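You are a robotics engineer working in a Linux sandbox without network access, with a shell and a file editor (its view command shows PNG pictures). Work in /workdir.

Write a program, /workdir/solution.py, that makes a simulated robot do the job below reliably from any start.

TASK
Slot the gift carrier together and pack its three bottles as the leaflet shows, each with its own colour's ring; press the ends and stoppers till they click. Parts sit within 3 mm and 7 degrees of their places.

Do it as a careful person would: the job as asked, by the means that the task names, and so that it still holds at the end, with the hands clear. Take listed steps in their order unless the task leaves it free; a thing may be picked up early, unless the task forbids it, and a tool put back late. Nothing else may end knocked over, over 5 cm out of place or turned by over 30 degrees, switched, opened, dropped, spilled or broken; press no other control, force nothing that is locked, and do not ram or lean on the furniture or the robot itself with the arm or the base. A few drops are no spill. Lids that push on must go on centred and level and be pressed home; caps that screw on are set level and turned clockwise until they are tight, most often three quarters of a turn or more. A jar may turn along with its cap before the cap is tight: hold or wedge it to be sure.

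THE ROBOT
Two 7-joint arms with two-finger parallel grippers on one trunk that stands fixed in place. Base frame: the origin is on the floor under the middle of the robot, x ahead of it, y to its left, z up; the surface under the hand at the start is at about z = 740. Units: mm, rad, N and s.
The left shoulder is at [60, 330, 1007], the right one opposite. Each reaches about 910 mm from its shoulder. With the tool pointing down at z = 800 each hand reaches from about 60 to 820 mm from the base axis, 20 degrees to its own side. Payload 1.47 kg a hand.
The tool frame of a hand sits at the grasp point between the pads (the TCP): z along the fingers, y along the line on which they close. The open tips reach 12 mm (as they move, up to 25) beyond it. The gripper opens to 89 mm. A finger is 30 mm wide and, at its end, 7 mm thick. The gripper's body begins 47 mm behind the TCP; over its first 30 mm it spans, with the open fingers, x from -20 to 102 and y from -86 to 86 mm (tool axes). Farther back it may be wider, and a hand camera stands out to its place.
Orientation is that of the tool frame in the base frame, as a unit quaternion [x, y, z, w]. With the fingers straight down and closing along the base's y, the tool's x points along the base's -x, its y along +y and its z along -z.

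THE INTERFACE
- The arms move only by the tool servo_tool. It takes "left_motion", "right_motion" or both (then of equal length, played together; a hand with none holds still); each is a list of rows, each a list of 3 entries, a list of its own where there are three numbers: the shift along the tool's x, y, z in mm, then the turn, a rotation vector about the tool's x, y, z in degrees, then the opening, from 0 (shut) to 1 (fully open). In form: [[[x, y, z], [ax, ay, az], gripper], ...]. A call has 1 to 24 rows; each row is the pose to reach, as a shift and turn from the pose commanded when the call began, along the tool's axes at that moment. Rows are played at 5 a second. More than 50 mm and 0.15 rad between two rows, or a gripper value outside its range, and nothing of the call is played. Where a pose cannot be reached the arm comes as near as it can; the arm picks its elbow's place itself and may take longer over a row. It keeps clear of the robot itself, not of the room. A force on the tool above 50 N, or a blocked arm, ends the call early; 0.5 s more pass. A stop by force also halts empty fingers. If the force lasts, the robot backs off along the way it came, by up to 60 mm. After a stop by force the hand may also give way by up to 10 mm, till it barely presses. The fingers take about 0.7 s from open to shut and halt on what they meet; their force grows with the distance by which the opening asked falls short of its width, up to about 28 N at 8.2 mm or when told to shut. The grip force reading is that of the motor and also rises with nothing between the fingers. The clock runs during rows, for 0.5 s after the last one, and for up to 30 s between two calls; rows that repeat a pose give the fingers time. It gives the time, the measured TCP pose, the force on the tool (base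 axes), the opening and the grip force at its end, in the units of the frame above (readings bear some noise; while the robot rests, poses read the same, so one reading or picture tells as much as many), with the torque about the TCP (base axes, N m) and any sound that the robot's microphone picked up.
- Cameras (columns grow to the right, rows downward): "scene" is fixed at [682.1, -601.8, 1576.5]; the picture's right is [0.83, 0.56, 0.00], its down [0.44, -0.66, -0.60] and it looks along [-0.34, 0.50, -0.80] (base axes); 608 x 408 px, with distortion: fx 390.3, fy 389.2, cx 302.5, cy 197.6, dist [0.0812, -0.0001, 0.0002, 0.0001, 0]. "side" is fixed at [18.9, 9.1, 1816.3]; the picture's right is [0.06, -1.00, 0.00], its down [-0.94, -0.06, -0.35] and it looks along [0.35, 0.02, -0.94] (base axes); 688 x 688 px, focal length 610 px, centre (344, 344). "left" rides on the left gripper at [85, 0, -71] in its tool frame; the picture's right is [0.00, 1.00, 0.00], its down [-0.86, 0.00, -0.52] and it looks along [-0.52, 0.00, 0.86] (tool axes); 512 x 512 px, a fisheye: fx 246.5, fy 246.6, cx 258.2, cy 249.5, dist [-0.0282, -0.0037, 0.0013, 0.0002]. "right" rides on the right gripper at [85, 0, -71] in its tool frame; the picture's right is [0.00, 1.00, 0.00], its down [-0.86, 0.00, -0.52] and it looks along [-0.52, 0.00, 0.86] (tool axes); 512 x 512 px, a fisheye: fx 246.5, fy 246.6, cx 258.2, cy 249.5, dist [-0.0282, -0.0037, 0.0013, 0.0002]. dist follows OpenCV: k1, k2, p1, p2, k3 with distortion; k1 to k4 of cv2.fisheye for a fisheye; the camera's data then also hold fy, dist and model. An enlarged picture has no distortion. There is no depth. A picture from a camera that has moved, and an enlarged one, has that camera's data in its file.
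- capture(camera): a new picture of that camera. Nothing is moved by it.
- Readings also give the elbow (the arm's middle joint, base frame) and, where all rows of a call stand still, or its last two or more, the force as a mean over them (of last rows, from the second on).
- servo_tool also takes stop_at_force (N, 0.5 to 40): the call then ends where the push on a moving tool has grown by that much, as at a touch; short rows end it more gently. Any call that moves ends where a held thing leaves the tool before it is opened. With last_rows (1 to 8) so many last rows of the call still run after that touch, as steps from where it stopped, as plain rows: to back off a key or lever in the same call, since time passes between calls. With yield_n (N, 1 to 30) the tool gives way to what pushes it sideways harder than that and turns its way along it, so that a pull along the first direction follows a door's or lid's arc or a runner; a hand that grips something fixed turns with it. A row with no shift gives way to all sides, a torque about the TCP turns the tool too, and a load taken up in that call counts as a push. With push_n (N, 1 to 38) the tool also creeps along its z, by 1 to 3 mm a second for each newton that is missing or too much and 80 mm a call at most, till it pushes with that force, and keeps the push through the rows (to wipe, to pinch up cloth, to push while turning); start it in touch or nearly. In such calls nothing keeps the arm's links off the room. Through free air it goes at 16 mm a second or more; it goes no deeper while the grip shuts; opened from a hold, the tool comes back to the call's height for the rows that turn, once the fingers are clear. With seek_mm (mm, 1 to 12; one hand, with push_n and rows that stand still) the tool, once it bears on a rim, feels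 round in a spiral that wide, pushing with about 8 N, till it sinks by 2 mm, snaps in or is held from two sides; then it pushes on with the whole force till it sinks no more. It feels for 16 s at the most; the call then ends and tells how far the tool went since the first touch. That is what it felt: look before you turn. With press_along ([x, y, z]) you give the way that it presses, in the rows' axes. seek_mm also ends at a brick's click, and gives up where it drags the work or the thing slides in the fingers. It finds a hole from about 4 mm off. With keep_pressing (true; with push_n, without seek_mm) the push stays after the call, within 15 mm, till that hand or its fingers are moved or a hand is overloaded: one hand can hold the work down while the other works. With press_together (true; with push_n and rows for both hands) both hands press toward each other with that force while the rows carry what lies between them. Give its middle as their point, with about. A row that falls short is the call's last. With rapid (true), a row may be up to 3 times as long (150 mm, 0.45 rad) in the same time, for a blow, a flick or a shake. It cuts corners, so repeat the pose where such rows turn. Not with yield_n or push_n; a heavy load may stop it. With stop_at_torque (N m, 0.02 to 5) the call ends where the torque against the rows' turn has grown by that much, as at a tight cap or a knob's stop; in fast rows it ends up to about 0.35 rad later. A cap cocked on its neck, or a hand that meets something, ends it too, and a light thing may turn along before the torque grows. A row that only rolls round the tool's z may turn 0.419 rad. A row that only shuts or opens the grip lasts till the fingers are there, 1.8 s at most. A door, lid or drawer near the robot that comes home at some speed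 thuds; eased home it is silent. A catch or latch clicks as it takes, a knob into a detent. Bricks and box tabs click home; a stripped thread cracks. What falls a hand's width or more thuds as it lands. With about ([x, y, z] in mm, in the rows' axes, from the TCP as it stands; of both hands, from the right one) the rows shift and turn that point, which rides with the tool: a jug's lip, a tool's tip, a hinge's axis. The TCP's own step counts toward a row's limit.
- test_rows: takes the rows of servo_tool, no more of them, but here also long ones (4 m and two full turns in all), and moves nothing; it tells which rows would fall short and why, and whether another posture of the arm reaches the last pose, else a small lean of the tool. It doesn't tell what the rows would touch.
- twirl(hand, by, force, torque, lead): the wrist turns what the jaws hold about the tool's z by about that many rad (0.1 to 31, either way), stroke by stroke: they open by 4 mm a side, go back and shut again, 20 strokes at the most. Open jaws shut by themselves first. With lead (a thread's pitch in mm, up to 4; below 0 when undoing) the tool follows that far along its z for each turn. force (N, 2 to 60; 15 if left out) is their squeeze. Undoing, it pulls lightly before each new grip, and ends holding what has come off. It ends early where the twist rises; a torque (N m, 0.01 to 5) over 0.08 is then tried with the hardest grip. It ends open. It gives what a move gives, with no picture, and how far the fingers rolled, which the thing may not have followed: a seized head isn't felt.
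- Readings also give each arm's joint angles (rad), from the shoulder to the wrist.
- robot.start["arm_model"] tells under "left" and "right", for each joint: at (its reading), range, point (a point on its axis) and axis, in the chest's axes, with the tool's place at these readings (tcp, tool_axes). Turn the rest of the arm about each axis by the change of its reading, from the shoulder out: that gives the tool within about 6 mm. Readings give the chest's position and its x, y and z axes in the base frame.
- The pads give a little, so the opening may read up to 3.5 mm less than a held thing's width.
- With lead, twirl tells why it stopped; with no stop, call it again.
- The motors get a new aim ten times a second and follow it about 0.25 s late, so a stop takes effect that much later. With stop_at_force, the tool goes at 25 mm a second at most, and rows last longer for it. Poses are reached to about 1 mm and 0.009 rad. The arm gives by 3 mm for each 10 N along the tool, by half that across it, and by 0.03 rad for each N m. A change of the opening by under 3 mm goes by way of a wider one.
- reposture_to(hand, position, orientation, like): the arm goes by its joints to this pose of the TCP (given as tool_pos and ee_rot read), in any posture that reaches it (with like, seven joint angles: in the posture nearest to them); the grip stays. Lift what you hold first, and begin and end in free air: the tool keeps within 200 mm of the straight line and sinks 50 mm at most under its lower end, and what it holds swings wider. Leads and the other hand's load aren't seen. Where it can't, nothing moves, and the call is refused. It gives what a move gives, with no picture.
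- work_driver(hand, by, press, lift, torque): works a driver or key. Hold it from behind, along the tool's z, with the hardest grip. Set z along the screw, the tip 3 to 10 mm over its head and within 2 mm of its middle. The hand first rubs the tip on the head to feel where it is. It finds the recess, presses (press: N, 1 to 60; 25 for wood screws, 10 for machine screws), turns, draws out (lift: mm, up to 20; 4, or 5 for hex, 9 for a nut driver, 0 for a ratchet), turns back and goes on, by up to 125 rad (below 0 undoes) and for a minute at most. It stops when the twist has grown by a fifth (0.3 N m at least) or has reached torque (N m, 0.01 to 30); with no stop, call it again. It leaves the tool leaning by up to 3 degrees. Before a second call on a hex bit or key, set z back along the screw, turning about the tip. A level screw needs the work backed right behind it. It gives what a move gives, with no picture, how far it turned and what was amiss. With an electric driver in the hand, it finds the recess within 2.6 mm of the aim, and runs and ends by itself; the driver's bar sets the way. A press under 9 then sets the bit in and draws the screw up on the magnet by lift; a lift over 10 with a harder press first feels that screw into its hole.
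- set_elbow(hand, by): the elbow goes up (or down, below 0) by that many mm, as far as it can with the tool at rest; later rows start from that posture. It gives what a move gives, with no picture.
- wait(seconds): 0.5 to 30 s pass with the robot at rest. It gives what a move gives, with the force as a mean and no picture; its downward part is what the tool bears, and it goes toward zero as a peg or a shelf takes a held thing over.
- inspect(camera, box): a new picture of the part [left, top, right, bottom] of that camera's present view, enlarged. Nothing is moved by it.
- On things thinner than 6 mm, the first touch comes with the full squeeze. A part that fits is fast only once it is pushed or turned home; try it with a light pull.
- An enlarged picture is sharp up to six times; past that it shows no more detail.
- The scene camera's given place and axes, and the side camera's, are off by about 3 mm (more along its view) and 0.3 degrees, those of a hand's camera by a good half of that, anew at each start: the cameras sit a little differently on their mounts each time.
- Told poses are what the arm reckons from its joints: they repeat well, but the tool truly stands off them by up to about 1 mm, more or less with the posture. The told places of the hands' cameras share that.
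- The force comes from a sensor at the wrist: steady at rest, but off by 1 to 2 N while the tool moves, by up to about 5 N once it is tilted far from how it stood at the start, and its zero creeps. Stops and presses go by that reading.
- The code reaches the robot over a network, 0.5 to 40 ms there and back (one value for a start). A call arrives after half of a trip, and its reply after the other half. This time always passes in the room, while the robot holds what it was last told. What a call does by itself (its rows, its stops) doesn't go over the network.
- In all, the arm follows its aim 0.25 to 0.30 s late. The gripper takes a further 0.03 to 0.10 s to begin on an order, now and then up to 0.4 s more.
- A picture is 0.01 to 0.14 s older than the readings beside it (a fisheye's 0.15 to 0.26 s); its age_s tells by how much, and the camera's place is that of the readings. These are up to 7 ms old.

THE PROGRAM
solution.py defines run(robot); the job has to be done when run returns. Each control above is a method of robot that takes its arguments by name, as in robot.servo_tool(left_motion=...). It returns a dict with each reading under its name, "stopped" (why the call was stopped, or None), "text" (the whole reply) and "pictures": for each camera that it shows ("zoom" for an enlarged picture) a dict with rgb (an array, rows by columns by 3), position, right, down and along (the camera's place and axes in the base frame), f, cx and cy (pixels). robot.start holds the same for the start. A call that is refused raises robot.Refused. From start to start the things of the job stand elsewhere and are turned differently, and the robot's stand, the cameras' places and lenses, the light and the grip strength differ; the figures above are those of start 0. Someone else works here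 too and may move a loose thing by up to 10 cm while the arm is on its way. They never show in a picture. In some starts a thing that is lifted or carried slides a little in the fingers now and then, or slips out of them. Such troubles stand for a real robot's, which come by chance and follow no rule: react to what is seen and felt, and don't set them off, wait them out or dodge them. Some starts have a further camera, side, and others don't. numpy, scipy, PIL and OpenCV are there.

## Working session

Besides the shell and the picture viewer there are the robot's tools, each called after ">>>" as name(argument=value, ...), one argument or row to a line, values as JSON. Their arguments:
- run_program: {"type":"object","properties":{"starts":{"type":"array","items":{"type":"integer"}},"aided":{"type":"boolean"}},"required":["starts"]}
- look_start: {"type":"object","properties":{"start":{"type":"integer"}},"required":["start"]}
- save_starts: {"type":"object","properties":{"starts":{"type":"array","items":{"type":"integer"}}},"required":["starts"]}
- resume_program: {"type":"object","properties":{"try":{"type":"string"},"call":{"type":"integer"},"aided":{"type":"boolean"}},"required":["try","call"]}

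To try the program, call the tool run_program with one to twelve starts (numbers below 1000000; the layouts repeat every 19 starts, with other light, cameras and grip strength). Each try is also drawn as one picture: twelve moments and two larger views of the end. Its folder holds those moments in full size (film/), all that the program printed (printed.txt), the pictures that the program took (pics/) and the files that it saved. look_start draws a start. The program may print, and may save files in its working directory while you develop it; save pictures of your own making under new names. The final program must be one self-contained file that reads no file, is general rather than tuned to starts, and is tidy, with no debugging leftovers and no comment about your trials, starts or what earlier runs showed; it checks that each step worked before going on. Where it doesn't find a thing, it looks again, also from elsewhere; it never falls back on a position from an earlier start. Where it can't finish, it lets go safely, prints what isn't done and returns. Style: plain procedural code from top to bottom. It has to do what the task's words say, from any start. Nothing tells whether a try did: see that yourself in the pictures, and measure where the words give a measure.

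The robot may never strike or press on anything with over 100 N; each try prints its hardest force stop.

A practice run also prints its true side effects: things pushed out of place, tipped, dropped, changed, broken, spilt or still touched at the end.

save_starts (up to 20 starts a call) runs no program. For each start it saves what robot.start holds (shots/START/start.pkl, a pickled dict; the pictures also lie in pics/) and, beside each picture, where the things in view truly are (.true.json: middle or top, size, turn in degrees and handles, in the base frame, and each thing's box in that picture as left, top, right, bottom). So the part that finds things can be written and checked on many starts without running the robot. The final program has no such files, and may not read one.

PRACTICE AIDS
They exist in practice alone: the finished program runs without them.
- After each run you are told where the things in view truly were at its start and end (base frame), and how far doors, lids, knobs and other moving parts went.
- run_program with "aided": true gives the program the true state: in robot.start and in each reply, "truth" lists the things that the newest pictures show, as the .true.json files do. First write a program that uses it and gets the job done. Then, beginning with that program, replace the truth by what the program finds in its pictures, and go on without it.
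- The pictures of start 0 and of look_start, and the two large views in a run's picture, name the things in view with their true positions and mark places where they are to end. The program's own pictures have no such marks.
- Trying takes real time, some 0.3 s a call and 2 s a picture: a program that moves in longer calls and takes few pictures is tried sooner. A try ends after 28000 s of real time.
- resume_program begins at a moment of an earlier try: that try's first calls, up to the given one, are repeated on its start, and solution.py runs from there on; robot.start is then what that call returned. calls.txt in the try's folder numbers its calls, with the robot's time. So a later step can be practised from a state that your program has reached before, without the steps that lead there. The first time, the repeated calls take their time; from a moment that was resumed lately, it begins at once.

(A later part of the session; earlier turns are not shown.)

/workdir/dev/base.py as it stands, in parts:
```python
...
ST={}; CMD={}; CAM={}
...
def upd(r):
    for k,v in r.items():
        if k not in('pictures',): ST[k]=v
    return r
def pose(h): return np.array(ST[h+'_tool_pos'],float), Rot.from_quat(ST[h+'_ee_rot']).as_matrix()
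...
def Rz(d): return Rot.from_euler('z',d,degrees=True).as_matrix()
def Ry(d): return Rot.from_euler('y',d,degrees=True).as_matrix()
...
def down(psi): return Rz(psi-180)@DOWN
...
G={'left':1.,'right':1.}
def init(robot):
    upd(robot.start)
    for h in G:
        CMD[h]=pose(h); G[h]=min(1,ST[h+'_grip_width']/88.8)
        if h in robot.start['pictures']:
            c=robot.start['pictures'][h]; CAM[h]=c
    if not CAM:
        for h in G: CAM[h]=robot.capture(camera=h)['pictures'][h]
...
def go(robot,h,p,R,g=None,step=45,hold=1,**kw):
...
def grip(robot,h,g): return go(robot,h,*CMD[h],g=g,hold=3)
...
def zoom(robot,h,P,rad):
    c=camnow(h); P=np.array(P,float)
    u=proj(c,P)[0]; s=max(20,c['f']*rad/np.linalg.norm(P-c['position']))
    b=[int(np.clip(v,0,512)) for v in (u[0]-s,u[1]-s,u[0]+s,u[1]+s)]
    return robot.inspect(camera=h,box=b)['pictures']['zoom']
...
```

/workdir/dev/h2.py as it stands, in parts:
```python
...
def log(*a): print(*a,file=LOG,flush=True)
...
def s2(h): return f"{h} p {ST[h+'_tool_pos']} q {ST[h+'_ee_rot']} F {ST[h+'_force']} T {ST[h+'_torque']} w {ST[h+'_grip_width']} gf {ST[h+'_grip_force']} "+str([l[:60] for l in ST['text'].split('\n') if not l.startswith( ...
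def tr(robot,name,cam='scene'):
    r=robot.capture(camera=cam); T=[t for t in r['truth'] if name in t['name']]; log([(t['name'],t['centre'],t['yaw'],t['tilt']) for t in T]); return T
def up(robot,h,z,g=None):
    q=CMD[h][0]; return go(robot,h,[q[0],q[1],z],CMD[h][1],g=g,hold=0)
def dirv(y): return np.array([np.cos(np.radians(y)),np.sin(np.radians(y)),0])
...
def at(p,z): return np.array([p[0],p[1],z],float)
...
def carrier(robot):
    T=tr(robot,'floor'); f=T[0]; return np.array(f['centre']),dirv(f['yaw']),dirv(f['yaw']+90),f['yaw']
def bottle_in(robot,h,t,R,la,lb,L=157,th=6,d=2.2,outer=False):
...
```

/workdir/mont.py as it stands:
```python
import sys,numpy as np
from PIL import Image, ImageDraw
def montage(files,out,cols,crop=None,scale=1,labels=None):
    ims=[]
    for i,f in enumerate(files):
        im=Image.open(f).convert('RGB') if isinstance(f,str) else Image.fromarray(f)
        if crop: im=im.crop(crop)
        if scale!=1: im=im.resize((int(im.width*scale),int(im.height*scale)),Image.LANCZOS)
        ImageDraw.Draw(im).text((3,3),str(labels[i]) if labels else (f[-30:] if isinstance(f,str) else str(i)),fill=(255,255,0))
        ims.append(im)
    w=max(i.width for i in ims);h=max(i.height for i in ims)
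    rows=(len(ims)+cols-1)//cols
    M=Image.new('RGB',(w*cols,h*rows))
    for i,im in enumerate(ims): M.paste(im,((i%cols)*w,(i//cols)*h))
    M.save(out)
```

```bash
cd /workdir && cut -c1-220 runs/014_start11/log.txt | grep -v '^STOP.*stopped in row' | sed 's/stopped in row.*/STOP/'; tail -3 runs/014_start11/calls.txt
```

```text
[('carrier floor', [444.0, 66.0, 748.0], -91.0, 0)]
[('carrier floor', [444.0, 66.0, 748.0], -91.0, 0)]
-1 0 0 False right p [458.7, 114.7, 984.6] q [0.711, 0.7, 0.001, -0.073] F [0.0, 0.1, -1.2] T [-0.01, -0.04, 0.01] w 24.7 gf 23.6 ['STOP
[('red gift bottle', [450.0, 115.0, 902.0], 54.0, 6)]
[('red gift bottle', [445.0, 119.0, 927.0], 53.0, 7)]
[('carrier floor', [444.0, 66.0, 748.0], -91.0, 0)]
-1 2 0 False right p [459.4, 112.6, 984.7] q [0.712, 0.698, 0.003, -0.074] F [-0.4, 0.1, -1.1] T [0.0, -0.07, 0.0] w 24.7 gf 23.9 ['STOP
[('red gift bottle', [451.0, 113.0, 902.0], 54.0, 6)]
[('red gift bottle', [444.0, 119.0, 927.0], 53.0, 7)]
[('carrier floor', [444.0, 66.0, 748.0], -91.0, 0)]
-1 0 2 False right p [460.8, 114.4, 984.3] q [0.711, 0.699, 0.003, -0.074] F [-0.4, 0.1, 0.3] T [-0.02, -0.05, 0.0] w 24.7 gf 23.7 ['STOP
[('red gift bottle', [452.0, 115.0, 902.0], 54.0, 6)]
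[('red gift bottle', [444.0, 119.0, 927.0], 53.0, 7)]
[('carrier floor', [444.0, 66.0, 748.0], -91.0, 0)]
-1 -2 -2 False right p [456.7, 116.2, 984.6] q [0.711, 0.699, 0.0, -0.073] F [-0.4, 0.1, -1.1] T [0.01, -0.07, 0.0] w 24.7 gf 24.0 ['STOP
[('red gift bottle', [448.0, 116.0, 902.0], 54.0, 6)]
[('red gift bottle', [445.0, 120.0, 928.0], 53.0, 7)]
[('carrier floor', [444.0, 66.0, 748.0], -91.0, 0)]
0 0 0 False right p [458.5, 52.5, 984.9] q [0.71, 0.7, 0.001, -0.075] F [-0.1, -0.1, -1.5] T [0.02, -0.06, 0.0] w 24.7 gf 23.8 ['STOP
[('red gift bottle', [449.0, 52.0, 902.0], 54.0, 6)]
[('red gift bottle', [443.0, 57.0, 927.0], 53.0, 7)]
[('carrier floor', [444.0, 66.0, 748.0], -91.0, 0)]
0 2 2 False right p [460.7, 50.0, 984.7] q [0.713, 0.697, 0.0, -0.073] F [-0.1, 0.1, 0.3] T [-0.01, -0.07, 0.01] w 24.7 gf 23.6 ['STOP
[('red gift bottle', [452.0, 50.0, 902.0], 54.0, 6)]
[('red gift bottle', [443.0, 58.0, 928.0], 53.0, 7)]
[('carrier floor', [444.0, 66.0, 748.0], -91.0, 0)]
0 -2 2 False right p [460.2, 54.0, 984.5] q [0.711, 0.699, 0.002, -0.073] F [-0.1, 0.0, -1.6] T [0.01, -0.03, 0.02] w 24.7 gf 23.9 ['STOP
[('red gift bottle', [452.0, 54.0, 902.0], 54.0, 6)]
[('red gift bottle', [443.0, 57.0, 927.0], 53.0, 7)]
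[('carrier floor', [444.0, 66.0, 748.0], -91.0, 0)]
0 -2 -2 False right p [456.2, 53.9, 984.4] q [0.711, 0.7, 0.003, -0.073] F [-0.2, -0.2, 0.1] T [0.03, -0.06, 0.0] w 24.7 gf 24.0 ['STOP
[('red gift bottle', [448.0, 54.0, 902.0], 54.0, 6)]
[('red gift bottle', [443.0, 57.0, 927.0], 53.0, 7)]
[('carrier floor', [444.0, 66.0, 748.0], -91.0, 0)]
0 2 -2 False right p [455.7, 49.6, 984.7] q [0.711, 0.7, 0.002, -0.075] F [0.0, -0.1, -1.4] T [0.02, -0.04, 0.0] w 24.7 gf 23.9 ['STOP
[('red gift bottle', [447.0, 50.0, 903.0], 54.0, 6)]
[('red gift bottle', [443.0, 57.0, 927.0], 53.0, 7)]
[('carrier floor', [444.0, 66.0, 748.0], -91.0, 0)]
-1 0 0 False right p [459.3, 115.3, 984.4] q [0.71, 0.7, 0.001, -0.071] F [-0.2, -0.1, 0.5] T [0.01, -0.1, -0.01] w 24.7 gf 24.2 ['STOP
[('red gift bottle', [450.0, 115.0, 902.0], 54.0, 6)]
163 232.2 s capture
164 233.8 s servo_tool
165 234.8 s servo_tool
```

```bash
cd /workdir && cat > dev/e5.py <<'EOF'
def run(robot):
    init(robot); h='right'
    go(robot,'left',[450,330,1080],down(0))
    T0={t['name']:t for t in robot.capture(camera='side')['truth']}
    c,a,b,yaw=carrier(robot); R=down(yaw+180)
    p=np.array(T0['red gift bottle']['centre'])
    go(robot,h,at(p,1060),R,g=.6); go(robot,h,at(p,p[2]+82),R); grip(robot,h,0); up(robot,h,1135); go(robot,h,at(c,1135),R)
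    for s,errs in ((-1,((0,0),(2,0),(0,2),(-2,-2))),(0,((0,0),(2,2),(-2,2),(-2,-2),(2,-2)))):
      for da,db in errs:
        c,a,b,yaw=carrier(robot)
        t=c+a*62.4*s+a*da+b*db
        go(robot,h,at(t+a*(4 if s else 0),1010),R)
        ok=bottle_in(robot,h,t,R,a,b,outer=s!=0); log(s,da,db,ok,s2(h)); tr(robot,'red gift')
        go(robot,h,at(t-a*da-b*db,pose(h)[0][2]+5),R); up(robot,h,1010); tr(robot,'red gift')
    for da,db in ((0,0),(1,0),(-1,0),(0,1),(0,-1),(2,0),(0,2),(0,-2),(-2,0),(3,0),(0,3)):
        c,a,b,yaw=carrier(robot); t=c+a*da+b*db
        go(robot,h,at(t,990),R); go(robot,h,at(t,955),R,step=4,stop_at_force=4); log('straight',da,db,s2(h)); tr(robot,'red gift'); up(robot,h,990)
EOF
cat dev/base.py dev/h2.py dev/e5.py > solution.py
```

```text
(no output)
```

>>> resume_program(
  try="011_start11",
  call=73,
  aided=true,
)

```text
start 11: the program ran to its end; ended at 305 s after 146 calls; force stops 0; side effects: carrier red is still touched; picture: runs/015_start11/film.png
truly, at the start (base frame, mm): carrier floor middle [444.0, 64.0, 748.0], turned -90.0 degrees; carrier side middle [322.0, 348.0, 771.0], turned -92.0 degrees; carrier divider middle [520.0, 345.0, 772.0], turned -92.0 degrees; handle peg middle [707.0, 307.0, 757.0], turned 105.0 degrees; carrier side middle [367.0, 347.0, 771.0], turned -92.0 degrees; carrier divider middle [518.0, 299.0, 772.0], turned -92.0 degrees; handle peg middle [307.0, 60.0, 757.0], turned 31.0 degrees; handle bar middle [422.0, 344.0, 762.0], turned -92.0 degrees; red gift bottle middle [451.0, -152.0, 821.0], turned 58.0 degrees; red neck ring middle [433.0, -449.0, 746.0], turned 68.0 degrees; yellow gift bottle middle [530.0, -315.0, 821.0], turned -90.0 degrees; yellow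 neck ring middle [572.0, 109.0, 746.0], turned -116.0 degrees; blue gift bottle middle [319.0, -32.0, 815.0], turned -166.0 degrees; blue neck ring middle [341.0, -434.0, 746.0], turned 93.0 degrees; carrier end middle [523.0, 441.0, 853.0], turned -92.0 degrees; carrier end middle [522.0, 393.0, 853.0], turned -92.0 degrees
truly, at the end (base frame, mm): carrier floor middle [444.0, 66.0, 748.0], turned -91.0 degrees; carrier side middle [412.0, 66.0, 789.0], turned -91.0 degrees; carrier divider middle [444.0, 97.0, 800.0], turned -91.0 degrees; handle peg middle [707.0, 307.0, 757.0], turned 105.0 degrees; carrier side middle [475.0, 66.0, 789.0], turned -91.0 degrees; carrier divider middle [443.0, 35.0, 800.0], turned -91.0 degrees; handle peg middle [307.0, 60.0, 757.0], turned 31.0 degrees; handle bar middle [421.0, 345.0, 762.0], turned -92.0 degrees; red gift bottle middle [447.0, 67.0, 908.0], turned 57.0 degrees; red neck ring middle [433.0, -449.0, 746.0], turned 68.0 degrees; yellow gift bottle middle [530.0, -315.0, 821.0], turned -90.0 degrees; yellow neck ring middle [572.0, 109.0, 746.0], turned -116.0 degrees; blue gift bottle middle [319.0, -32.0, 815.0], turned -166.0 degrees; blue neck ring middle [341.0, -434.0, 746.0], turned 93.0 degrees; carrier end middle [445.0, 160.0, 852.0], turned -90.0 degrees; carrier end middle [443.0, -29.0, 852.0], turned -90.0 degrees
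```

```bash
cd /workdir && cut -c1-220 runs/015_start11/log.txt | grep -v '^STOP.*stopped in row' | sed 's/stopped in row.*/STOP/; s/ T \[.*gf//; s/red gift bottle//; s/carrier //' | tr -d "'" | paste -sd' ' | sed 's/\[(floor/\n[(floor/g'
```

```text
[(floor, [444.0, 66.0, 748.0], -91.0, 0)] 
[(floor, [444.0, 66.0, 748.0], -91.0, 0)] -1 0 0 False right p [463.2, 122.6, 968.8] q [0.713, 0.698, -0.028, -0.051] F [-0.2, 0.0, -2.0] 24.4 [STOP [(, [454.0, 125.0, 888.0], 58.0, 7)] [(, [444.0, 128.0, 929.0], 58.0, 0)] 
[(floor, [444.0, 66.0, 748.0], -91.0, 0)] -1 2 0 False right p [463.0, 121.4, 969.0] q [0.713, 0.699, -0.026, -0.051] F [-0.4, -0.1, -1.9] 24.2 [STOP [(, [454.0, 124.0, 888.0], 58.0, 7)] [(, [445.0, 128.0, 929.0], 58.0, 0)] 
[(floor, [444.0, 66.0, 748.0], -91.0, 0)] -1 0 2 False right p [465.2, 123.2, 969.5] q [0.71, 0.702, -0.026, -0.054] F [-0.5, 0.5, -0.5] 23.8 [STOP [(, [455.0, 125.0, 888.0], 58.0, 7)] [(, [444.0, 127.0, 928.0], 58.0, 1)] 
[(floor, [444.0, 66.0, 748.0], -91.0, 0)] -1 -2 -2 True right p [443.5, 130.4, 913.3] q [0.714, 0.7, -0.003, 0.001] F [-0.9, -1.8, 5.1] 23.8 [] [(, [443.0, 129.0, 831.0], 57.0, 1)] [(, [444.0, 127.0, 929.0], 57.0, 1)] 
[(floor, [444.0, 66.0, 748.0], -91.0, 0)] 0 0 0 False right p [458.4, 46.2, 981.0] q [0.713, 0.698, 0.0, -0.073] F [0.1, 0.2, -1.9] 23.7 [STOP [(, [450.0, 55.0, 900.0], 57.0, 9)] [(, [442.0, 67.0, 928.0], 58.0, 0)] 
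[(floor, [444.0, 66.0, 748.0], -91.0, 0)] 0 2 2 False right p [463.8, 59.3, 970.3] q [0.712, 0.7, -0.026, -0.049] F [-0.4, 0.2, -1.4] 23.9 [STOP [(, [455.0, 62.0, 889.0], 58.0, 7)] [(, [444.0, 66.0, 929.0], 57.0, 0)] 
[(floor, [444.0, 66.0, 748.0], -91.0, 0)] 0 -2 2 False right p [463.9, 62.3, 969.5] q [0.713, 0.699, -0.026, -0.053] F [-0.9, 0.2, -0.9] 24.0 [STOP [(, [454.0, 65.0, 888.0], 57.0, 7)] [(, [444.0, 65.0, 929.0], 57.0, 0)] 
[(floor, [444.0, 66.0, 748.0], -91.0, 0)] 0 -2 -2 True right p [442.8, 68.2, 912.9] q [0.713, 0.701, -0.002, 0.002] F [-1.3, -1.4, 4.6] 24.3 [] [(, [442.0, 67.0, 831.0], 57.0, 1)] [(, [444.0, 65.0, 928.0], 57.0, 1)] 
[(floor, [444.0, 66.0, 748.0], -91.0, 0)] 0 2 -2 False right p [456.2, 45.7, 981.0] q [0.711, 0.699, 0.0, -0.073] F [-0.3, 0.1, -2.2] 24.0 [STOP [(, [448.0, 55.0, 900.0], 57.0, 9)] [(, [443.0, 66.0, 928.0], 57.0, 1)] 
[(floor, [444.0, 66.0, 748.0], -91.0, 0)] straight 0 0 right p [444.2, 65.0, 954.8] q [0.714, 0.7, 0.0, -0.001] F [0.0, 0.0, -2.1] 23.9 [] [(, [444.0, 66.0, 873.0], 57.0, 1)] 
[(floor, [444.0, 66.0, 748.0], -91.0, 0)] straight 1 0 right p [443.8, 64.5, 954.6] q [0.714, 0.7, 0.0, 0.0] F [-0.2, -0.3, -1.8] 23.6 [] [(, [443.0, 66.0, 873.0], 57.0, 1)] 
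[(floor, [444.0, 66.0, 748.0], -91.0, 0)] straight -1 0 right p [444.0, 65.9, 955.1] q [0.714, 0.7, 0.0, 0.0] F [-0.3, -0.4, -1.9] 24.0 [] [(, [443.0, 67.0, 873.0], 57.0, 1)] 
[(floor, [444.0, 66.0, 748.0], -91.0, 0)] straight 0 1 right p [444.7, 65.5, 955.1] q [0.714, 0.7, 0.0, -0.001] F [-0.2, -0.1, -1.6] 24.3 [] [(, [445.0, 66.0, 873.0], 57.0, 1)] 
[(floor, [444.0, 66.0, 748.0], -91.0, 0)] straight 0 -1 right p [442.8, 65.5, 954.8] q [0.714, 0.7, 0.0, -0.001] F [-0.4, -0.2, -2.0] 23.9 [] [(, [443.0, 66.0, 873.0], 57.0, 1)] 
[(floor, [444.0, 66.0, 748.0], -91.0, 0)] straight 2 0 right p [444.2, 63.5, 955.2] q [0.714, 0.7, 0.001, -0.001] F [-0.1, -0.1, -2.1] 23.6 [] [(, [444.0, 64.0, 873.0], 57.0, 1)] 
[(floor, [444.0, 66.0, 748.0], -91.0, 0)] straight 0 2 right p [445.6, 65.5, 954.8] q [0.714, 0.7, -0.001, -0.001] F [-0.2, 0.0, -2.0] 23.7 [] [(, [445.0, 66.0, 873.0], 57.0, 1)] 
[(floor, [444.0, 66.0, 748.0], -91.0, 0)] straight 0 -2 right p [442.0, 65.1, 955.5] q [0.714, 0.7, 0.001, -0.001] F [-0.3, -0.2, -1.9] 24.5 [] [(, [442.0, 66.0, 874.0], 57.0, 1)] 
[(floor, [444.0, 66.0, 748.0], -91.0, 0)] straight -2 0 right p [444.1, 66.9, 979.0] q [0.714, 0.7, -0.001, -0.001] F [-0.2, -0.3, -1.9] 23.1 [STOP [(, [444.0, 68.0, 897.0], 57.0, 1)] 
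[(floor, [444.0, 66.0, 748.0], -91.0, 0)] straight 3 0 right p [443.7, 63.5, 954.8] q [0.714, 0.7, 0.001, -0.001] F [0.0, -0.3, -1.8] 24.5 [] [(, [443.0, 64.0, 873.0], 57.0, 1)] 
[(floor, [444.0, 66.0, 748.0], -91.0, 0)] straight 0 3 right p [446.6, 66.2, 967.9] q [0.714, 0.7, 0.0, -0.001] F [-0.1, -0.4, -1.9] 23.9 [STOP [(, [446.0, 67.0, 886.0], 57.0, 1)]
```

```bash
cd /workdir
cat > dev/e6.py <<'EOF'
def run(robot):
    init(robot); h='right'
    go(robot,'left',[450,330,1080],down(0))
    T0={t['name']:t for t in robot.capture(camera='side')['truth']}
    for n,s in (('red',-1),('yellow',0),('blue',1)):
        c,a,b,yaw=carrier(robot); R=down(yaw+180)
        p=np.array(T0[n+' gift bottle']['centre'])
        go(robot,h,at(p,1060),R,g=.6); go(robot,h,at(p,p[2]+82),R); grip(robot,h,0); up(robot,h,1135)
        t=c+a*62.4*s
        go(robot,h,at(t,1135),R);go(robot,h,at(t,990),R)
        go(robot,h,at(t,910),R,step=10,stop_at_force=8); log('bottle down',s2(h))
        grip(robot,h,.5); up(robot,h,1060)
    B={t['name']:t for t in tr(robot,'bottle')}
    for n,s in (('red',-1),('yellow',0),('blue',1)):
        e=T0[n+' neck ring']; p=np.array(e['centre']); R=down(yaw+180)
        zb=p[2]-6
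        go(robot,h,at(p,1000),R,g=.75); go(robot,h,at(p,zb+25),R); grip(robot,h,0); up(robot,h,1000)
        t=np.array(B[n+' gift bottle']['centre'])
        go(robot,h,at(t,1000),R);go(robot,h,at(t,940),R)
        go(robot,h,at(t,908),R,step=5,stop_at_force=4); log('ring down',s2(h))
        grip(robot,h,.7); up(robot,h,1000)
    tr(robot,'ring')
    for (n,s),p,zb in zip((('red',-1),('yellow',0),('blue',1)),((534,20),(540,-94),(310,-308)),(740,740,746)):
        R=down(yaw+180)
        if s==-1: R=down(0)
        go(robot,h,at(p,1010),R,g=.6); go(robot,h,at(p,zb+38),R); grip(robot,h,0); log('stopper',s2(h)); up(robot,h,1010)
        t=np.array(B[n+' gift bottle']['centre']);R=down(yaw+180)
        go(robot,h,at(t,1010),R);go(robot,h,at(t,952),R); zoom(robot,h,at(t,910),40)
        go(robot,h,at(t,925),R,step=3,stop_at_force=14); log('stopper down',s2(h))
        grip(robot,h,.6); up(robot,h,1010)
    tr(robot,'gift')
    go(robot,h,[400,-330,1080],down(0))
    robot.capture(camera='side')
    h='left'; e=T0['handle bar']; p=np.array(e['centre']); u=dirv(e['yaw']); R=down(e['yaw'])
    q=p-u*117
    go(robot,h,at(q,1000),R,g=.4); go(robot,h,at(q,p[2]+17),R,stop_at_force=5,step=30); log(s2(h)); grip(robot,h,0); log(s2(h)); up(robot,h,955); log(s2(h)); tr(robot,'bar')
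    zoom(robot,h,at(p,940),100)
EOF
cat dev/base.py dev/h2.py dev/e6.py > solution.py
```

```text
(no output)
```

>>> resume_program(
  try="011_start11",
  call=73,
  aided=true,
)

```text
start 11: the program ran to its end; ended at 335 s after 102 calls; force stops 0; side effects: carrier handle is still touched; picture: runs/016_start11/film.png
truly, at the start (base frame, mm): carrier floor middle [444.0, 64.0, 748.0], turned -90.0 degrees; carrier side middle [322.0, 348.0, 771.0], turned -92.0 degrees; carrier divider middle [520.0, 345.0, 772.0], turned -92.0 degrees; handle peg middle [707.0, 307.0, 757.0], turned 105.0 degrees; carrier side middle [367.0, 347.0, 771.0], turned -92.0 degrees; carrier divider middle [518.0, 299.0, 772.0], turned -92.0 degrees; handle peg middle [307.0, 60.0, 757.0], turned 31.0 degrees; handle bar middle [422.0, 344.0, 762.0], turned -92.0 degrees; red gift bottle middle [451.0, -152.0, 821.0], turned 58.0 degrees; red neck ring middle [433.0, -449.0, 746.0], turned 68.0 degrees; yellow gift bottle middle [530.0, -315.0, 821.0], turned -90.0 degrees; yellow neck ring middle [572.0, 109.0, 746.0], turned -116.0 degrees; blue gift bottle middle [319.0, -32.0, 815.0], turned -166.0 degrees; blue neck ring middle [341.0, -434.0, 746.0], turned 93.0 degrees; carrier end middle [523.0, 441.0, 853.0], turned -92.0 degrees; carrier end middle [522.0, 393.0, 853.0], turned -92.0 degrees
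truly, at the end (base frame, mm): carrier floor middle [444.0, 66.0, 748.0], turned -91.0 degrees; carrier side middle [413.0, 66.0, 789.0], turned -91.0 degrees; carrier divider middle [445.0, 97.0, 800.0], turned -90.0 degrees; handle peg middle [707.0, 307.0, 757.0], turned 105.0 degrees; carrier side middle [475.0, 66.0, 789.0], turned -91.0 degrees; carrier divider middle [444.0, 35.0, 800.0], turned -90.0 degrees; handle peg middle [307.0, 60.0, 757.0], turned 31.0 degrees; handle bar middle [422.0, 345.0, 939.0], turned -92.0 degrees; red gift bottle middle [445.0, 128.0, 831.0], turned 58.0 degrees; red neck ring middle [444.0, 128.0, 870.0], turned 76.0 degrees; yellow gift bottle middle [444.0, 67.0, 831.0], turned -90.0 degrees; yellow neck ring middle [445.0, 67.0, 870.0], turned -104.0 degrees; blue gift bottle middle [443.0, 3.0, 831.0], turned -165.0 degrees; blue neck ring middle [443.0, 3.0, 870.0], turned 96.0 degrees; carrier end middle [445.0, 160.0, 852.0], turned -90.0 degrees; carrier end middle [443.0, -29.0, 852.0], turned -90.0 degrees
```

```bash
cd /workdir && cut -c1-260 runs/016_start11/log.txt | grep -v '^STOP.*stopped in row' | sed 's/stopped in row.*/STOP/;' | tr -d "'"; tail -4 runs/016_start11/calls.txt; python3 -c "
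from mont import montage
import glob
F=sorted(glob.glob('runs/016_start11/pics/*.png'))
montage([f for f in F if 'zoom' in f]+F[-2:-1],'v/a.png',5,scale=.7)"
```

```text
[(carrier floor, [444.0, 66.0, 748.0], -91.0, 0)]
STOP right None 3.1 ["right joints allow a turn about the tools z of: [3.84, -2.618]"]
bottle down right p [445.3, 128.3, 913.1] q [0.713, 0.701, -0.001, 0.0] F [-1.0, -1.5, 4.2] T [-0.1, 0.14, 0.02] w 25.1 gf 23.8 []
[(carrier floor, [444.0, 66.0, 748.0], -91.0, 0)]
STOP right None 3.5 ["right joints allow a turn about the tools z of: [4.538, -1.396]"]
STOP right None 3.3 ["right joints allow a turn about the tools z of: [3.84, -2.443]"]
bottle down right p [444.9, 66.4, 913.1] q [0.713, 0.701, 0.001, 0.001] F [-0.3, 0.1, 3.5] T [-0.07, 0.02, 0.0] w 24.7 gf 24.2 []
STOP right None 3.3 ["right joints allow a turn about the tools z of: [3.84, -2.443]"]
[(carrier floor, [444.0, 66.0, 748.0], -91.0, 0)]
bottle down right p [443.3, 4.7, 912.5] q [0.713, 0.701, 0.0, 0.001] F [-1.3, -1.0, 3.6] T [-0.03, 0.07, -0.01] w 25.1 gf 24.0 []
[(red gift bottle, [445.0, 128.0, 831.0], 58.0, 0), (yellow gift bottle, [445.0, 67.0, 831.0], -90.0, 0), (blue gift bottle, [443.0, 3.0, 831.0]
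ring down right p [445.8, 128.9, 912.4] q [0.713, 0.701, 0.002, 0.0] F [-0.4, -0.8, 0.7] T [0.1, -0.01, 0.02] w 45.2 gf 24.5 [STOP
ring down right p [445.1, 66.9, 907.8] q [0.713, 0.701, -0.001, 0.001] F [-0.1, -0.2, -0.1] T [0.04, -0.02, 0.01] w 45.6 gf 22.8 []
ring down right p [443.0, 3.3, 907.8] q [0.713, 0.701, -0.001, 0.001] F [-0.2, 0.0, -0.2] T [0.01, -0.03, 0.01] w 46.0 gf 23.8 []
[(red neck ring, [445.0, 129.0, 870.0], 75.0, 2), (yellow neck ring, [445.0, 67.0, 870.0], -104.0, 0), (blue neck ring, [443.0, 3.0, 870.0], 95.
stopper right p [534.0, 20.0, 778.0] q [1.0, 0.001, 0.0, 0.0] F [-0.1, -0.3, 0.0] T [0.05, -0.02, 0.0] w 28.1 gf 23.6 []
STOP right None 6.8 ["right joints allow a turn about the tools z of: [3.84, -2.793]", heard: snap]
stopper down right p [446.0, 127.9, 931.7] q [0.714, 0.7, 0.003, 0.001] F [-1.8, -3.6, 10.0] T [0.0, 0.05, 0.02] w 28.1 gf 23.8 [heard: snap]
STOP right None 6.3 ["right joints allow a turn about the tools z of: [3.84, -2.618]"]
stopper right p [540.5, -93.8, 777.1] q [0.714, 0.7, -0.003, 0.0] F [0.0, -0.1, -0.1] T [0.02, 0.0, 0.01] w 28.1 gf 23.4 []
STOP right None 6.2 ["right joints allow a turn about the tools z of: [3.84, -2.967]", heard: snap]
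stopper down right p [446.1, 68.3, 931.0] q [0.713, 0.701, 0.001, 0.0] F [-1.6, -1.4, 10.2] T [0.0, 0.0, 0.01] w 28.1 gf 23.7 [heard: snap]
STOP right None 7.3 ["right joints allow a turn about the tools z of: [3.84, -2.443]"]
stopper right p [309.8, -307.8, 785.5] q [0.713, 0.701, -0.001, -0.001] F [-0.1, -0.5, -0.2] T [0.08, -0.03, 0.01] w 27.7 gf 24.1 []
STOP right None 7.3 ["right joints allow a turn about the tools z of: [3.84, -2.269]", heard: snap]
stopper down right p [443.7, 5.8, 931.7] q [0.713, 0.702, 0.002, -0.001] F [-1.4, 1.2, 8.4] T [0.09, 0.06, 0.0] w 27.7 gf 23.9 [heard: snap]
STOP right None 6.9 ["right joints allow a turn about the tools z of: [3.84, -2.269]"]
[(red gift bottle, [445.0, 128.0, 831.0], 58.0, 0), (yellow gift bottle, [444.0, 67.0, 831.0], -90.0, 0), (blue gift bottle, [443.0, 3.0, 831.0]
left p [425.0, 461.4, 778.2] q [-0.693, 0.72, 0.003, -0.003] F [0.1, -0.5, 0.0] T [0.07, 0.01, 0.0] w 36.1 gf 0.1 []
left p [424.9, 461.4, 778.2] q [-0.693, 0.72, 0.003, -0.003] F [0.3, -0.4, 0.0] T [0.05, 0.02, 0.02] w 16.0 gf 23.5 []
left p [425.8, 462.0, 954.7] q [-0.693, 0.72, 0.003, -0.002] F [-0.1, -0.6, 0.4] T [0.11, -0.03, -0.01] w 16.0 gf 24.0 []
[(handle bar, [422.0, 346.0, 939.0], -92.0, 0)]
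172 333.1 s servo_tool
173 334.5 s servo_tool
174 334.5 s capture
175 334.6 s inspect
```

View /workdir/v/a.png

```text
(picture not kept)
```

```bash
cd /workdir
cat > dev/e7.py <<'EOF'
def run(robot):
    init(robot); h='left'; G[h]=0
    c,a,b,yaw=carrier(robot); yaw=-90.4; a=dirv(yaw); b=dirv(yaw+90); c=np.array([444,65.6,0]); R=down(yaw)
    # right hand watches from the front
    go(robot,'right',[330,40,1040],Rz(0)@Ry(-0)@down(0))
    def P(s,dz,db=0): return at(c+a*(s-237)+b*db,954+dz)
    go(robot,h,P(-110,0),R)
    for dz,db in ((-4,0),(-3,0),(-2,0),(-1,0),(0,0),(1,0),(2,0),(3,0),(4,0),(0,2),(0,3),(0,4),(0,5)):
        go(robot,h,P(-103,dz,db),R,hold=2); l=s2(h)
        go(robot,h,P(-90,dz,db),R,step=1.5,stop_at_force=1.5); p,Q=pose(h); tip=p+Q@[237,0,16]
        log(dz,db,'tip',round((tip-c)@a,1),round((tip-c)@b,1),round(tip[2],1),s2(h)); tr(robot,'bar')
        go(robot,h,P(-103,dz,db),R,hold=0)
    carrier(robot)
EOF
cat dev/base.py dev/h2.py dev/e7.py > solution.py
```

```text
(no output)
```

>>> resume_program(
  try="016_start11",
  call=175,
  aided=true,
)

```text
start 11: the program ran to its end; ended at 397 s after 58 calls; force stops 0; side effects: none; picture: runs/017_start11/film.png
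truly, at the start (base frame, mm): carrier floor middle [444.0, 64.0, 748.0], turned -90.0 degrees; carrier side middle [322.0, 348.0, 771.0], turned -92.0 degrees; carrier divider middle [520.0, 345.0, 772.0], turned -92.0 degrees; handle peg middle [707.0, 307.0, 757.0], turned 105.0 degrees; carrier side middle [367.0, 347.0, 771.0], turned -92.0 degrees; carrier divider middle [518.0, 299.0, 772.0], turned -92.0 degrees; handle peg middle [307.0, 60.0, 757.0], turned 31.0 degrees; handle bar middle [422.0, 344.0, 762.0], turned -92.0 degrees; red gift bottle middle [451.0, -152.0, 821.0], turned 58.0 degrees; red neck ring middle [433.0, -449.0, 746.0], turned 68.0 degrees; yellow gift bottle middle [530.0, -315.0, 821.0], turned -90.0 degrees; yellow neck ring middle [572.0, 109.0, 746.0], turned -116.0 degrees; blue gift bottle middle [319.0, -32.0, 815.0], turned -166.0 degrees; blue neck ring middle [341.0, -434.0, 746.0], turned 93.0 degrees; carrier end middle [523.0, 441.0, 853.0], turned -92.0 degrees; carrier end middle [522.0, 393.0, 853.0], turned -92.0 degrees
truly, at the end (base frame, mm): carrier floor middle [444.0, 66.0, 748.0], turned -91.0 degrees; carrier side middle [413.0, 66.0, 789.0], turned -91.0 degrees; carrier divider middle [445.0, 97.0, 800.0], turned -90.0 degrees; handle peg middle [707.0, 307.0, 757.0], turned 105.0 degrees; carrier side middle [475.0, 66.0, 789.0], turned -91.0 degrees; carrier divider middle [444.0, 35.0, 800.0], turned -90.0 degrees; handle peg middle [307.0, 60.0, 757.0], turned 31.0 degrees; handle bar middle [415.0, 354.0, 767.0], turned -87.0 degrees; red gift bottle middle [445.0, 128.0, 831.0], turned 58.0 degrees; red neck ring middle [445.0, 127.0, 870.0], turned 76.0 degrees; yellow gift bottle middle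 [445.0, 67.0, 831.0], turned -90.0 degrees; yellow neck ring middle [444.0, 67.0, 870.0], turned -104.0 degrees; blue gift bottle middle [443.0, 3.0, 831.0], turned -165.0 degrees; blue neck ring middle [443.0, 4.0, 870.0], turned 99.0 degrees; carrier end middle [445.0, 160.0, 852.0], turned -90.0 degrees; carrier end middle [443.0, -29.0, 852.0], turned -90.0 degrees
```

```bash
cd /workdir && cut -c1-260 $(ls -d runs/* | tail -1)/log.txt | grep -v '^STOP.*stopped in row' | sed 's/stopped in row.*/STOP/;' | tr -d "'"
```

```text
[(carrier floor, [444.0, 66.0, 748.0], -91.0, 0)]
-4 0 tip -90.2 -0.1 934.1 left p [446.2, 392.8, 949.4] q [-0.705, 0.71, -0.001, -0.001] F [0.0, -0.1, 0.0] T [0.0, 0.0, 0.0] w 0.0 gf 20.0 []
[(handle bar, [415.0, 354.0, 767.0], -87.0, 4)]
-3 0 tip -89.4 -0.2 935.0 left p [446.1, 392.0, 950.3] q [-0.705, 0.71, -0.001, -0.001] F [0.1, -0.3, 0.0] T [0.02, 0.01, -0.01] w 0.0 gf 19.7 []
[(handle bar, [415.0, 354.0, 767.0], -87.0, 4)]
-2 0 tip -90.1 0.3 936.0 left p [446.6, 392.7, 951.3] q [-0.705, 0.71, -0.001, -0.001] F [-0.2, -0.3, -0.1] T [0.04, -0.03, 0.0] w 0.0 gf 19.4 []
[(handle bar, [415.0, 354.0, 767.0], -87.0, 4)]
-1 0 tip -89.4 -0.2 936.8 left p [446.1, 392.0, 952.1] q [-0.705, 0.71, -0.001, -0.001] F [0.0, -0.5, 0.0] T [0.06, -0.01, -0.01] w 0.0 gf 19.3 []
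[(handle bar, [415.0, 354.0, 767.0], -87.0, 4)]
0 0 tip -89.4 -0.4 938.2 left p [445.9, 392.0, 953.5] q [-0.705, 0.71, -0.001, -0.001] F [0.0, -0.5, 0.0] T [0.05, -0.01, 0.0] w 0.0 gf 19.6 []
[(handle bar, [415.0, 354.0, 767.0], -87.0, 4)]
1 0 tip -89.9 -0.0 939.3 left p [446.3, 392.5, 954.6] q [-0.705, 0.71, -0.001, -0.001] F [0.1, -0.2, 0.3] T [0.01, 0.02, 0.0] w 0.0 gf 19.3 []
[(handle bar, [415.0, 354.0, 767.0], -87.0, 4)]
2 0 tip -89.7 -0.0 940.2 left p [446.3, 392.3, 955.5] q [-0.705, 0.71, -0.001, -0.001] F [0.2, -0.3, 0.1] T [0.02, 0.03, 0.01] w 0.0 gf 19.5 []
[(handle bar, [415.0, 354.0, 767.0], -87.0, 4)]
3 0 tip -89.3 0.0 941.3 left p [446.3, 391.9, 956.6] q [-0.705, 0.71, -0.001, -0.001] F [0.1, -0.2, 0.0] T [0.02, 0.01, 0.0] w 0.0 gf 19.7 []
[(handle bar, [415.0, 354.0, 767.0], -87.0, 4)]
4 0 tip -89.2 0.0 942.2 left p [446.3, 391.8, 957.5] q [-0.705, 0.71, -0.001, -0.001] F [0.1, -0.2, -0.1] T [0.02, 0.01, 0.0] w 0.0 gf 19.4 []
[(handle bar, [415.0, 354.0, 767.0], -87.0, 4)]
0 2 tip -89.5 1.7 938.1 left p [448.0, 392.1, 953.4] q [-0.705, 0.71, -0.001, -0.001] F [-0.2, -0.2, -0.3] T [0.03, -0.03, 0.0] w 0.0 gf 19.3 []
[(handle bar, [415.0, 354.0, 767.0], -87.0, 4)]
0 3 tip -89.9 2.8 937.9 left p [449.1, 392.5, 953.2] q [-0.705, 0.71, -0.001, -0.001] F [0.0, -0.2, 0.0] T [0.0, 0.0, -0.01] w 0.0 gf 19.1 []
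[(handle bar, [415.0, 354.0, 767.0], -87.0, 4)]
0 4 tip -89.0 4.1 938.0 left p [450.4, 391.6, 953.3] q [-0.705, 0.71, -0.001, -0.001] F [0.1, -0.1, -0.2] T [0.0, 0.0, 0.0] w 0.0 gf 19.9 []
[(handle bar, [415.0, 354.0, 767.0], -87.0, 4)]
0 5 tip -89.6 4.7 937.8 left p [451.0, 392.2, 953.1] q [-0.705, 0.71, -0.001, -0.001] F [0.1, -0.2, -0.1] T [0.01, 0.01, -0.01] w 0.0 gf 19.9 []
[(handle bar, [415.0, 354.0, 767.0], -87.0, 4)]
[(carrier floor, [444.0, 66.0, 748.0], -91.0, 0)]
```

```bash
cd /workdir && cat > dev/e7a.py <<'EOF'
def run(robot):
    init(robot); h='left'; G[h]=0
    log(s2(h))
    for i in range(5):
        upd(robot.wait(seconds=3)); log(s2(h)); tr(robot,'bar')
    go(robot,'right',[330,40,1040],Rz(0)@Ry(-0)@down(0)); log(s2(h)); tr(robot,'bar')
    yaw=-90.4; a=dirv(yaw); b=dirv(yaw+90); c=np.array([444,65.6,0]); R=down(yaw)
    def P(s,dz,db=0): return at(c+a*(s-237)+b*db,954+dz)
    go(robot,h,P(-110,0),R); log(ST['text']); tr(robot,'bar')
EOF
cat dev/base.py dev/h2.py dev/e7a.py > solution.py
```

```text
(no output)
```

>>> resume_program(
  try="016_start11",
  call=175,
  aided=true,
)

```text
start 11: the program ran to its end; ended at 355 s after 16 calls; force stops 0; side effects: none; picture: runs/018_start11/film.png
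truly, at the start (base frame, mm): carrier floor middle [444.0, 64.0, 748.0], turned -90.0 degrees; carrier side middle [322.0, 348.0, 771.0], turned -92.0 degrees; carrier divider middle [520.0, 345.0, 772.0], turned -92.0 degrees; handle peg middle [707.0, 307.0, 757.0], turned 105.0 degrees; carrier side middle [367.0, 347.0, 771.0], turned -92.0 degrees; carrier divider middle [518.0, 299.0, 772.0], turned -92.0 degrees; handle peg middle [307.0, 60.0, 757.0], turned 31.0 degrees; handle bar middle [422.0, 344.0, 762.0], turned -92.0 degrees; red gift bottle middle [451.0, -152.0, 821.0], turned 58.0 degrees; red neck ring middle [433.0, -449.0, 746.0], turned 68.0 degrees; yellow gift bottle middle [530.0, -315.0, 821.0], turned -90.0 degrees; yellow neck ring middle [572.0, 109.0, 746.0], turned -116.0 degrees; blue gift bottle middle [319.0, -32.0, 815.0], turned -166.0 degrees; blue neck ring middle [341.0, -434.0, 746.0], turned 93.0 degrees; carrier end middle [523.0, 441.0, 853.0], turned -92.0 degrees; carrier end middle [522.0, 393.0, 853.0], turned -92.0 degrees
truly, at the end (base frame, mm): carrier floor middle [444.0, 66.0, 748.0], turned -91.0 degrees; carrier side middle [413.0, 66.0, 789.0], turned -91.0 degrees; carrier divider middle [445.0, 97.0, 800.0], turned -90.0 degrees; handle peg middle [707.0, 307.0, 757.0], turned 105.0 degrees; carrier side middle [475.0, 66.0, 789.0], turned -91.0 degrees; carrier divider middle [444.0, 35.0, 800.0], turned -90.0 degrees; handle peg middle [307.0, 60.0, 757.0], turned 31.0 degrees; handle bar middle [415.0, 354.0, 767.0], turned -87.0 degrees; red gift bottle middle [445.0, 128.0, 831.0], turned 58.0 degrees; red neck ring middle [445.0, 127.0, 870.0], turned 76.0 degrees; yellow gift bottle middle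 [445.0, 67.0, 831.0], turned -90.0 degrees; yellow neck ring middle [444.0, 67.0, 870.0], turned -104.0 degrees; blue gift bottle middle [443.0, 3.0, 831.0], turned -165.0 degrees; blue neck ring middle [443.0, 4.0, 870.0], turned 99.0 degrees; carrier end middle [445.0, 160.0, 852.0], turned -90.0 degrees; carrier end middle [443.0, -29.0, 852.0], turned -90.0 degrees
```

```bash
cd /workdir && cut -c1-260 $(ls -d runs/* | tail -1)/log.txt | grep -v '^STOP.*stopped in row' | sed 's/stopped in row.*/STOP/;' | tr -d "'"
```

```text
left p [426.0, 461.2, 955.2] q [-0.692, 0.722, 0.002, -0.002] F [0.3, -0.6, 0.3] T [0.07, 0.07, 0.0] w 0.0 gf 19.2 [0.48 times; it has an f, cx and c
left p [426.0, 460.9, 954.7] q [-0.692, 0.722, 0.003, -0.003] F [0.3, -0.5, 0.1] T [0.05, 0.04, 0.0] w 0.0 gf 19.2 []
[(handle bar, [415.0, 354.0, 767.0], -87.0, 4)]
left p [426.0, 460.9, 954.7] q [-0.692, 0.722, 0.003, -0.003] F [0.0, -0.4, 0.0] T [0.05, 0.0, 0.0] w 0.0 gf 19.3 []
[(handle bar, [415.0, 354.0, 767.0], -87.0, 4)]
left p [426.0, 460.9, 954.7] q [-0.692, 0.722, 0.003, -0.003] F [0.0, -0.5, -0.1] T [0.05, 0.0, 0.0] w 0.0 gf 19.3 []
[(handle bar, [415.0, 354.0, 767.0], -87.0, 4)]
left p [426.0, 460.9, 954.7] q [-0.692, 0.722, 0.003, -0.003] F [-0.1, -0.4, 0.0] T [0.03, -0.01, -0.01] w 0.0 gf 19.2 []
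[(handle bar, [415.0, 354.0, 767.0], -87.0, 4)]
left p [426.0, 460.9, 954.7] q [-0.692, 0.722, 0.003, -0.003] F [-0.1, -0.4, -0.1] T [0.04, -0.03, 0.0] w 0.0 gf 19.5 []
[(handle bar, [415.0, 354.0, 767.0], -87.0, 4)]
left p [426.2, 460.9, 954.5] q [-0.691, 0.723, 0.003, -0.003] F [-0.3, -0.2, -0.4] T [0.02, -0.06, -0.01] w 0.0 gf 19.7 [STOP
[(handle bar, [415.0, 354.0, 767.0], -87.0, 4)]
clock: 355.0
left_tool_pos: [446.6, 412.3, 953.5]
left_ee_rot: [-0.704, 0.71, 0.0, -0.001]
left_force: [-0.2, -0.6, 0.1]
left_torque: [0.07, -0.03, -0
[(handle bar, [415.0, 354.0, 767.0], -87.0, 4)]
```

```bash
cd /workdir && tail -8 runs/018_start11/calls.txt | head -0; sed -n '168,176p' runs/018_start11/calls.txt; cat > dev/e7.py <<'EOF'
def run(robot):
    init(robot); h='left'; log(s2(h)); tr(robot,'bar')
    grip(robot,h,0); log(s2(h)); up(robot,h,955); log(s2(h)); tr(robot,'bar')
    for i in range(3):
        upd(robot.wait(seconds=3)); log(s2(h)); tr(robot,'bar')
    if ST['left_grip_width']<5: return
    c,a,b,yaw=carrier(robot); yaw=-90.4; a=dirv(yaw); b=dirv(yaw+90); c=np.array([444,65.6,0]); R=down(yaw)
    def P(s,dz,db=0): return at(c+a*(s-237)+b*db,954+dz)
    go(robot,h,P(-110,0),R)
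    for dz,db in ((0,0),(-1,0),(1,0),(-2,0),(2,0),(-3,0),(3,0),(0,2),(0,3),(0,4),(0,5)):
        go(robot,h,P(-103,dz,db),R,hold=2); l=s2(h)
        go(robot,h,P(-90,dz,db),R,step=1.5,stop_at_force=1.5); p,Q=pose(h); tip=p+Q@[237,0,16]
        log(dz,db,'tip',round((tip-c)@a,1),round((tip-c)@b,1),round(tip[2],1),s2(h)); tr(robot,'bar')
        go(robot,h,P(-103,dz,db),R,hold=0)
    carrier(robot)
EOF
cat dev/base.py dev/h2.py dev/e7.py > solution.py
```

```text
168 318.5 s servo_tool
169 318.5 s capture
170 321.7 s servo_tool
171 331.3 s servo_tool
172 333.1 s servo_tool
173 334.5 s servo_tool
174 334.5 s capture
175 335.1 s inspect
176 335.2 s capture
```

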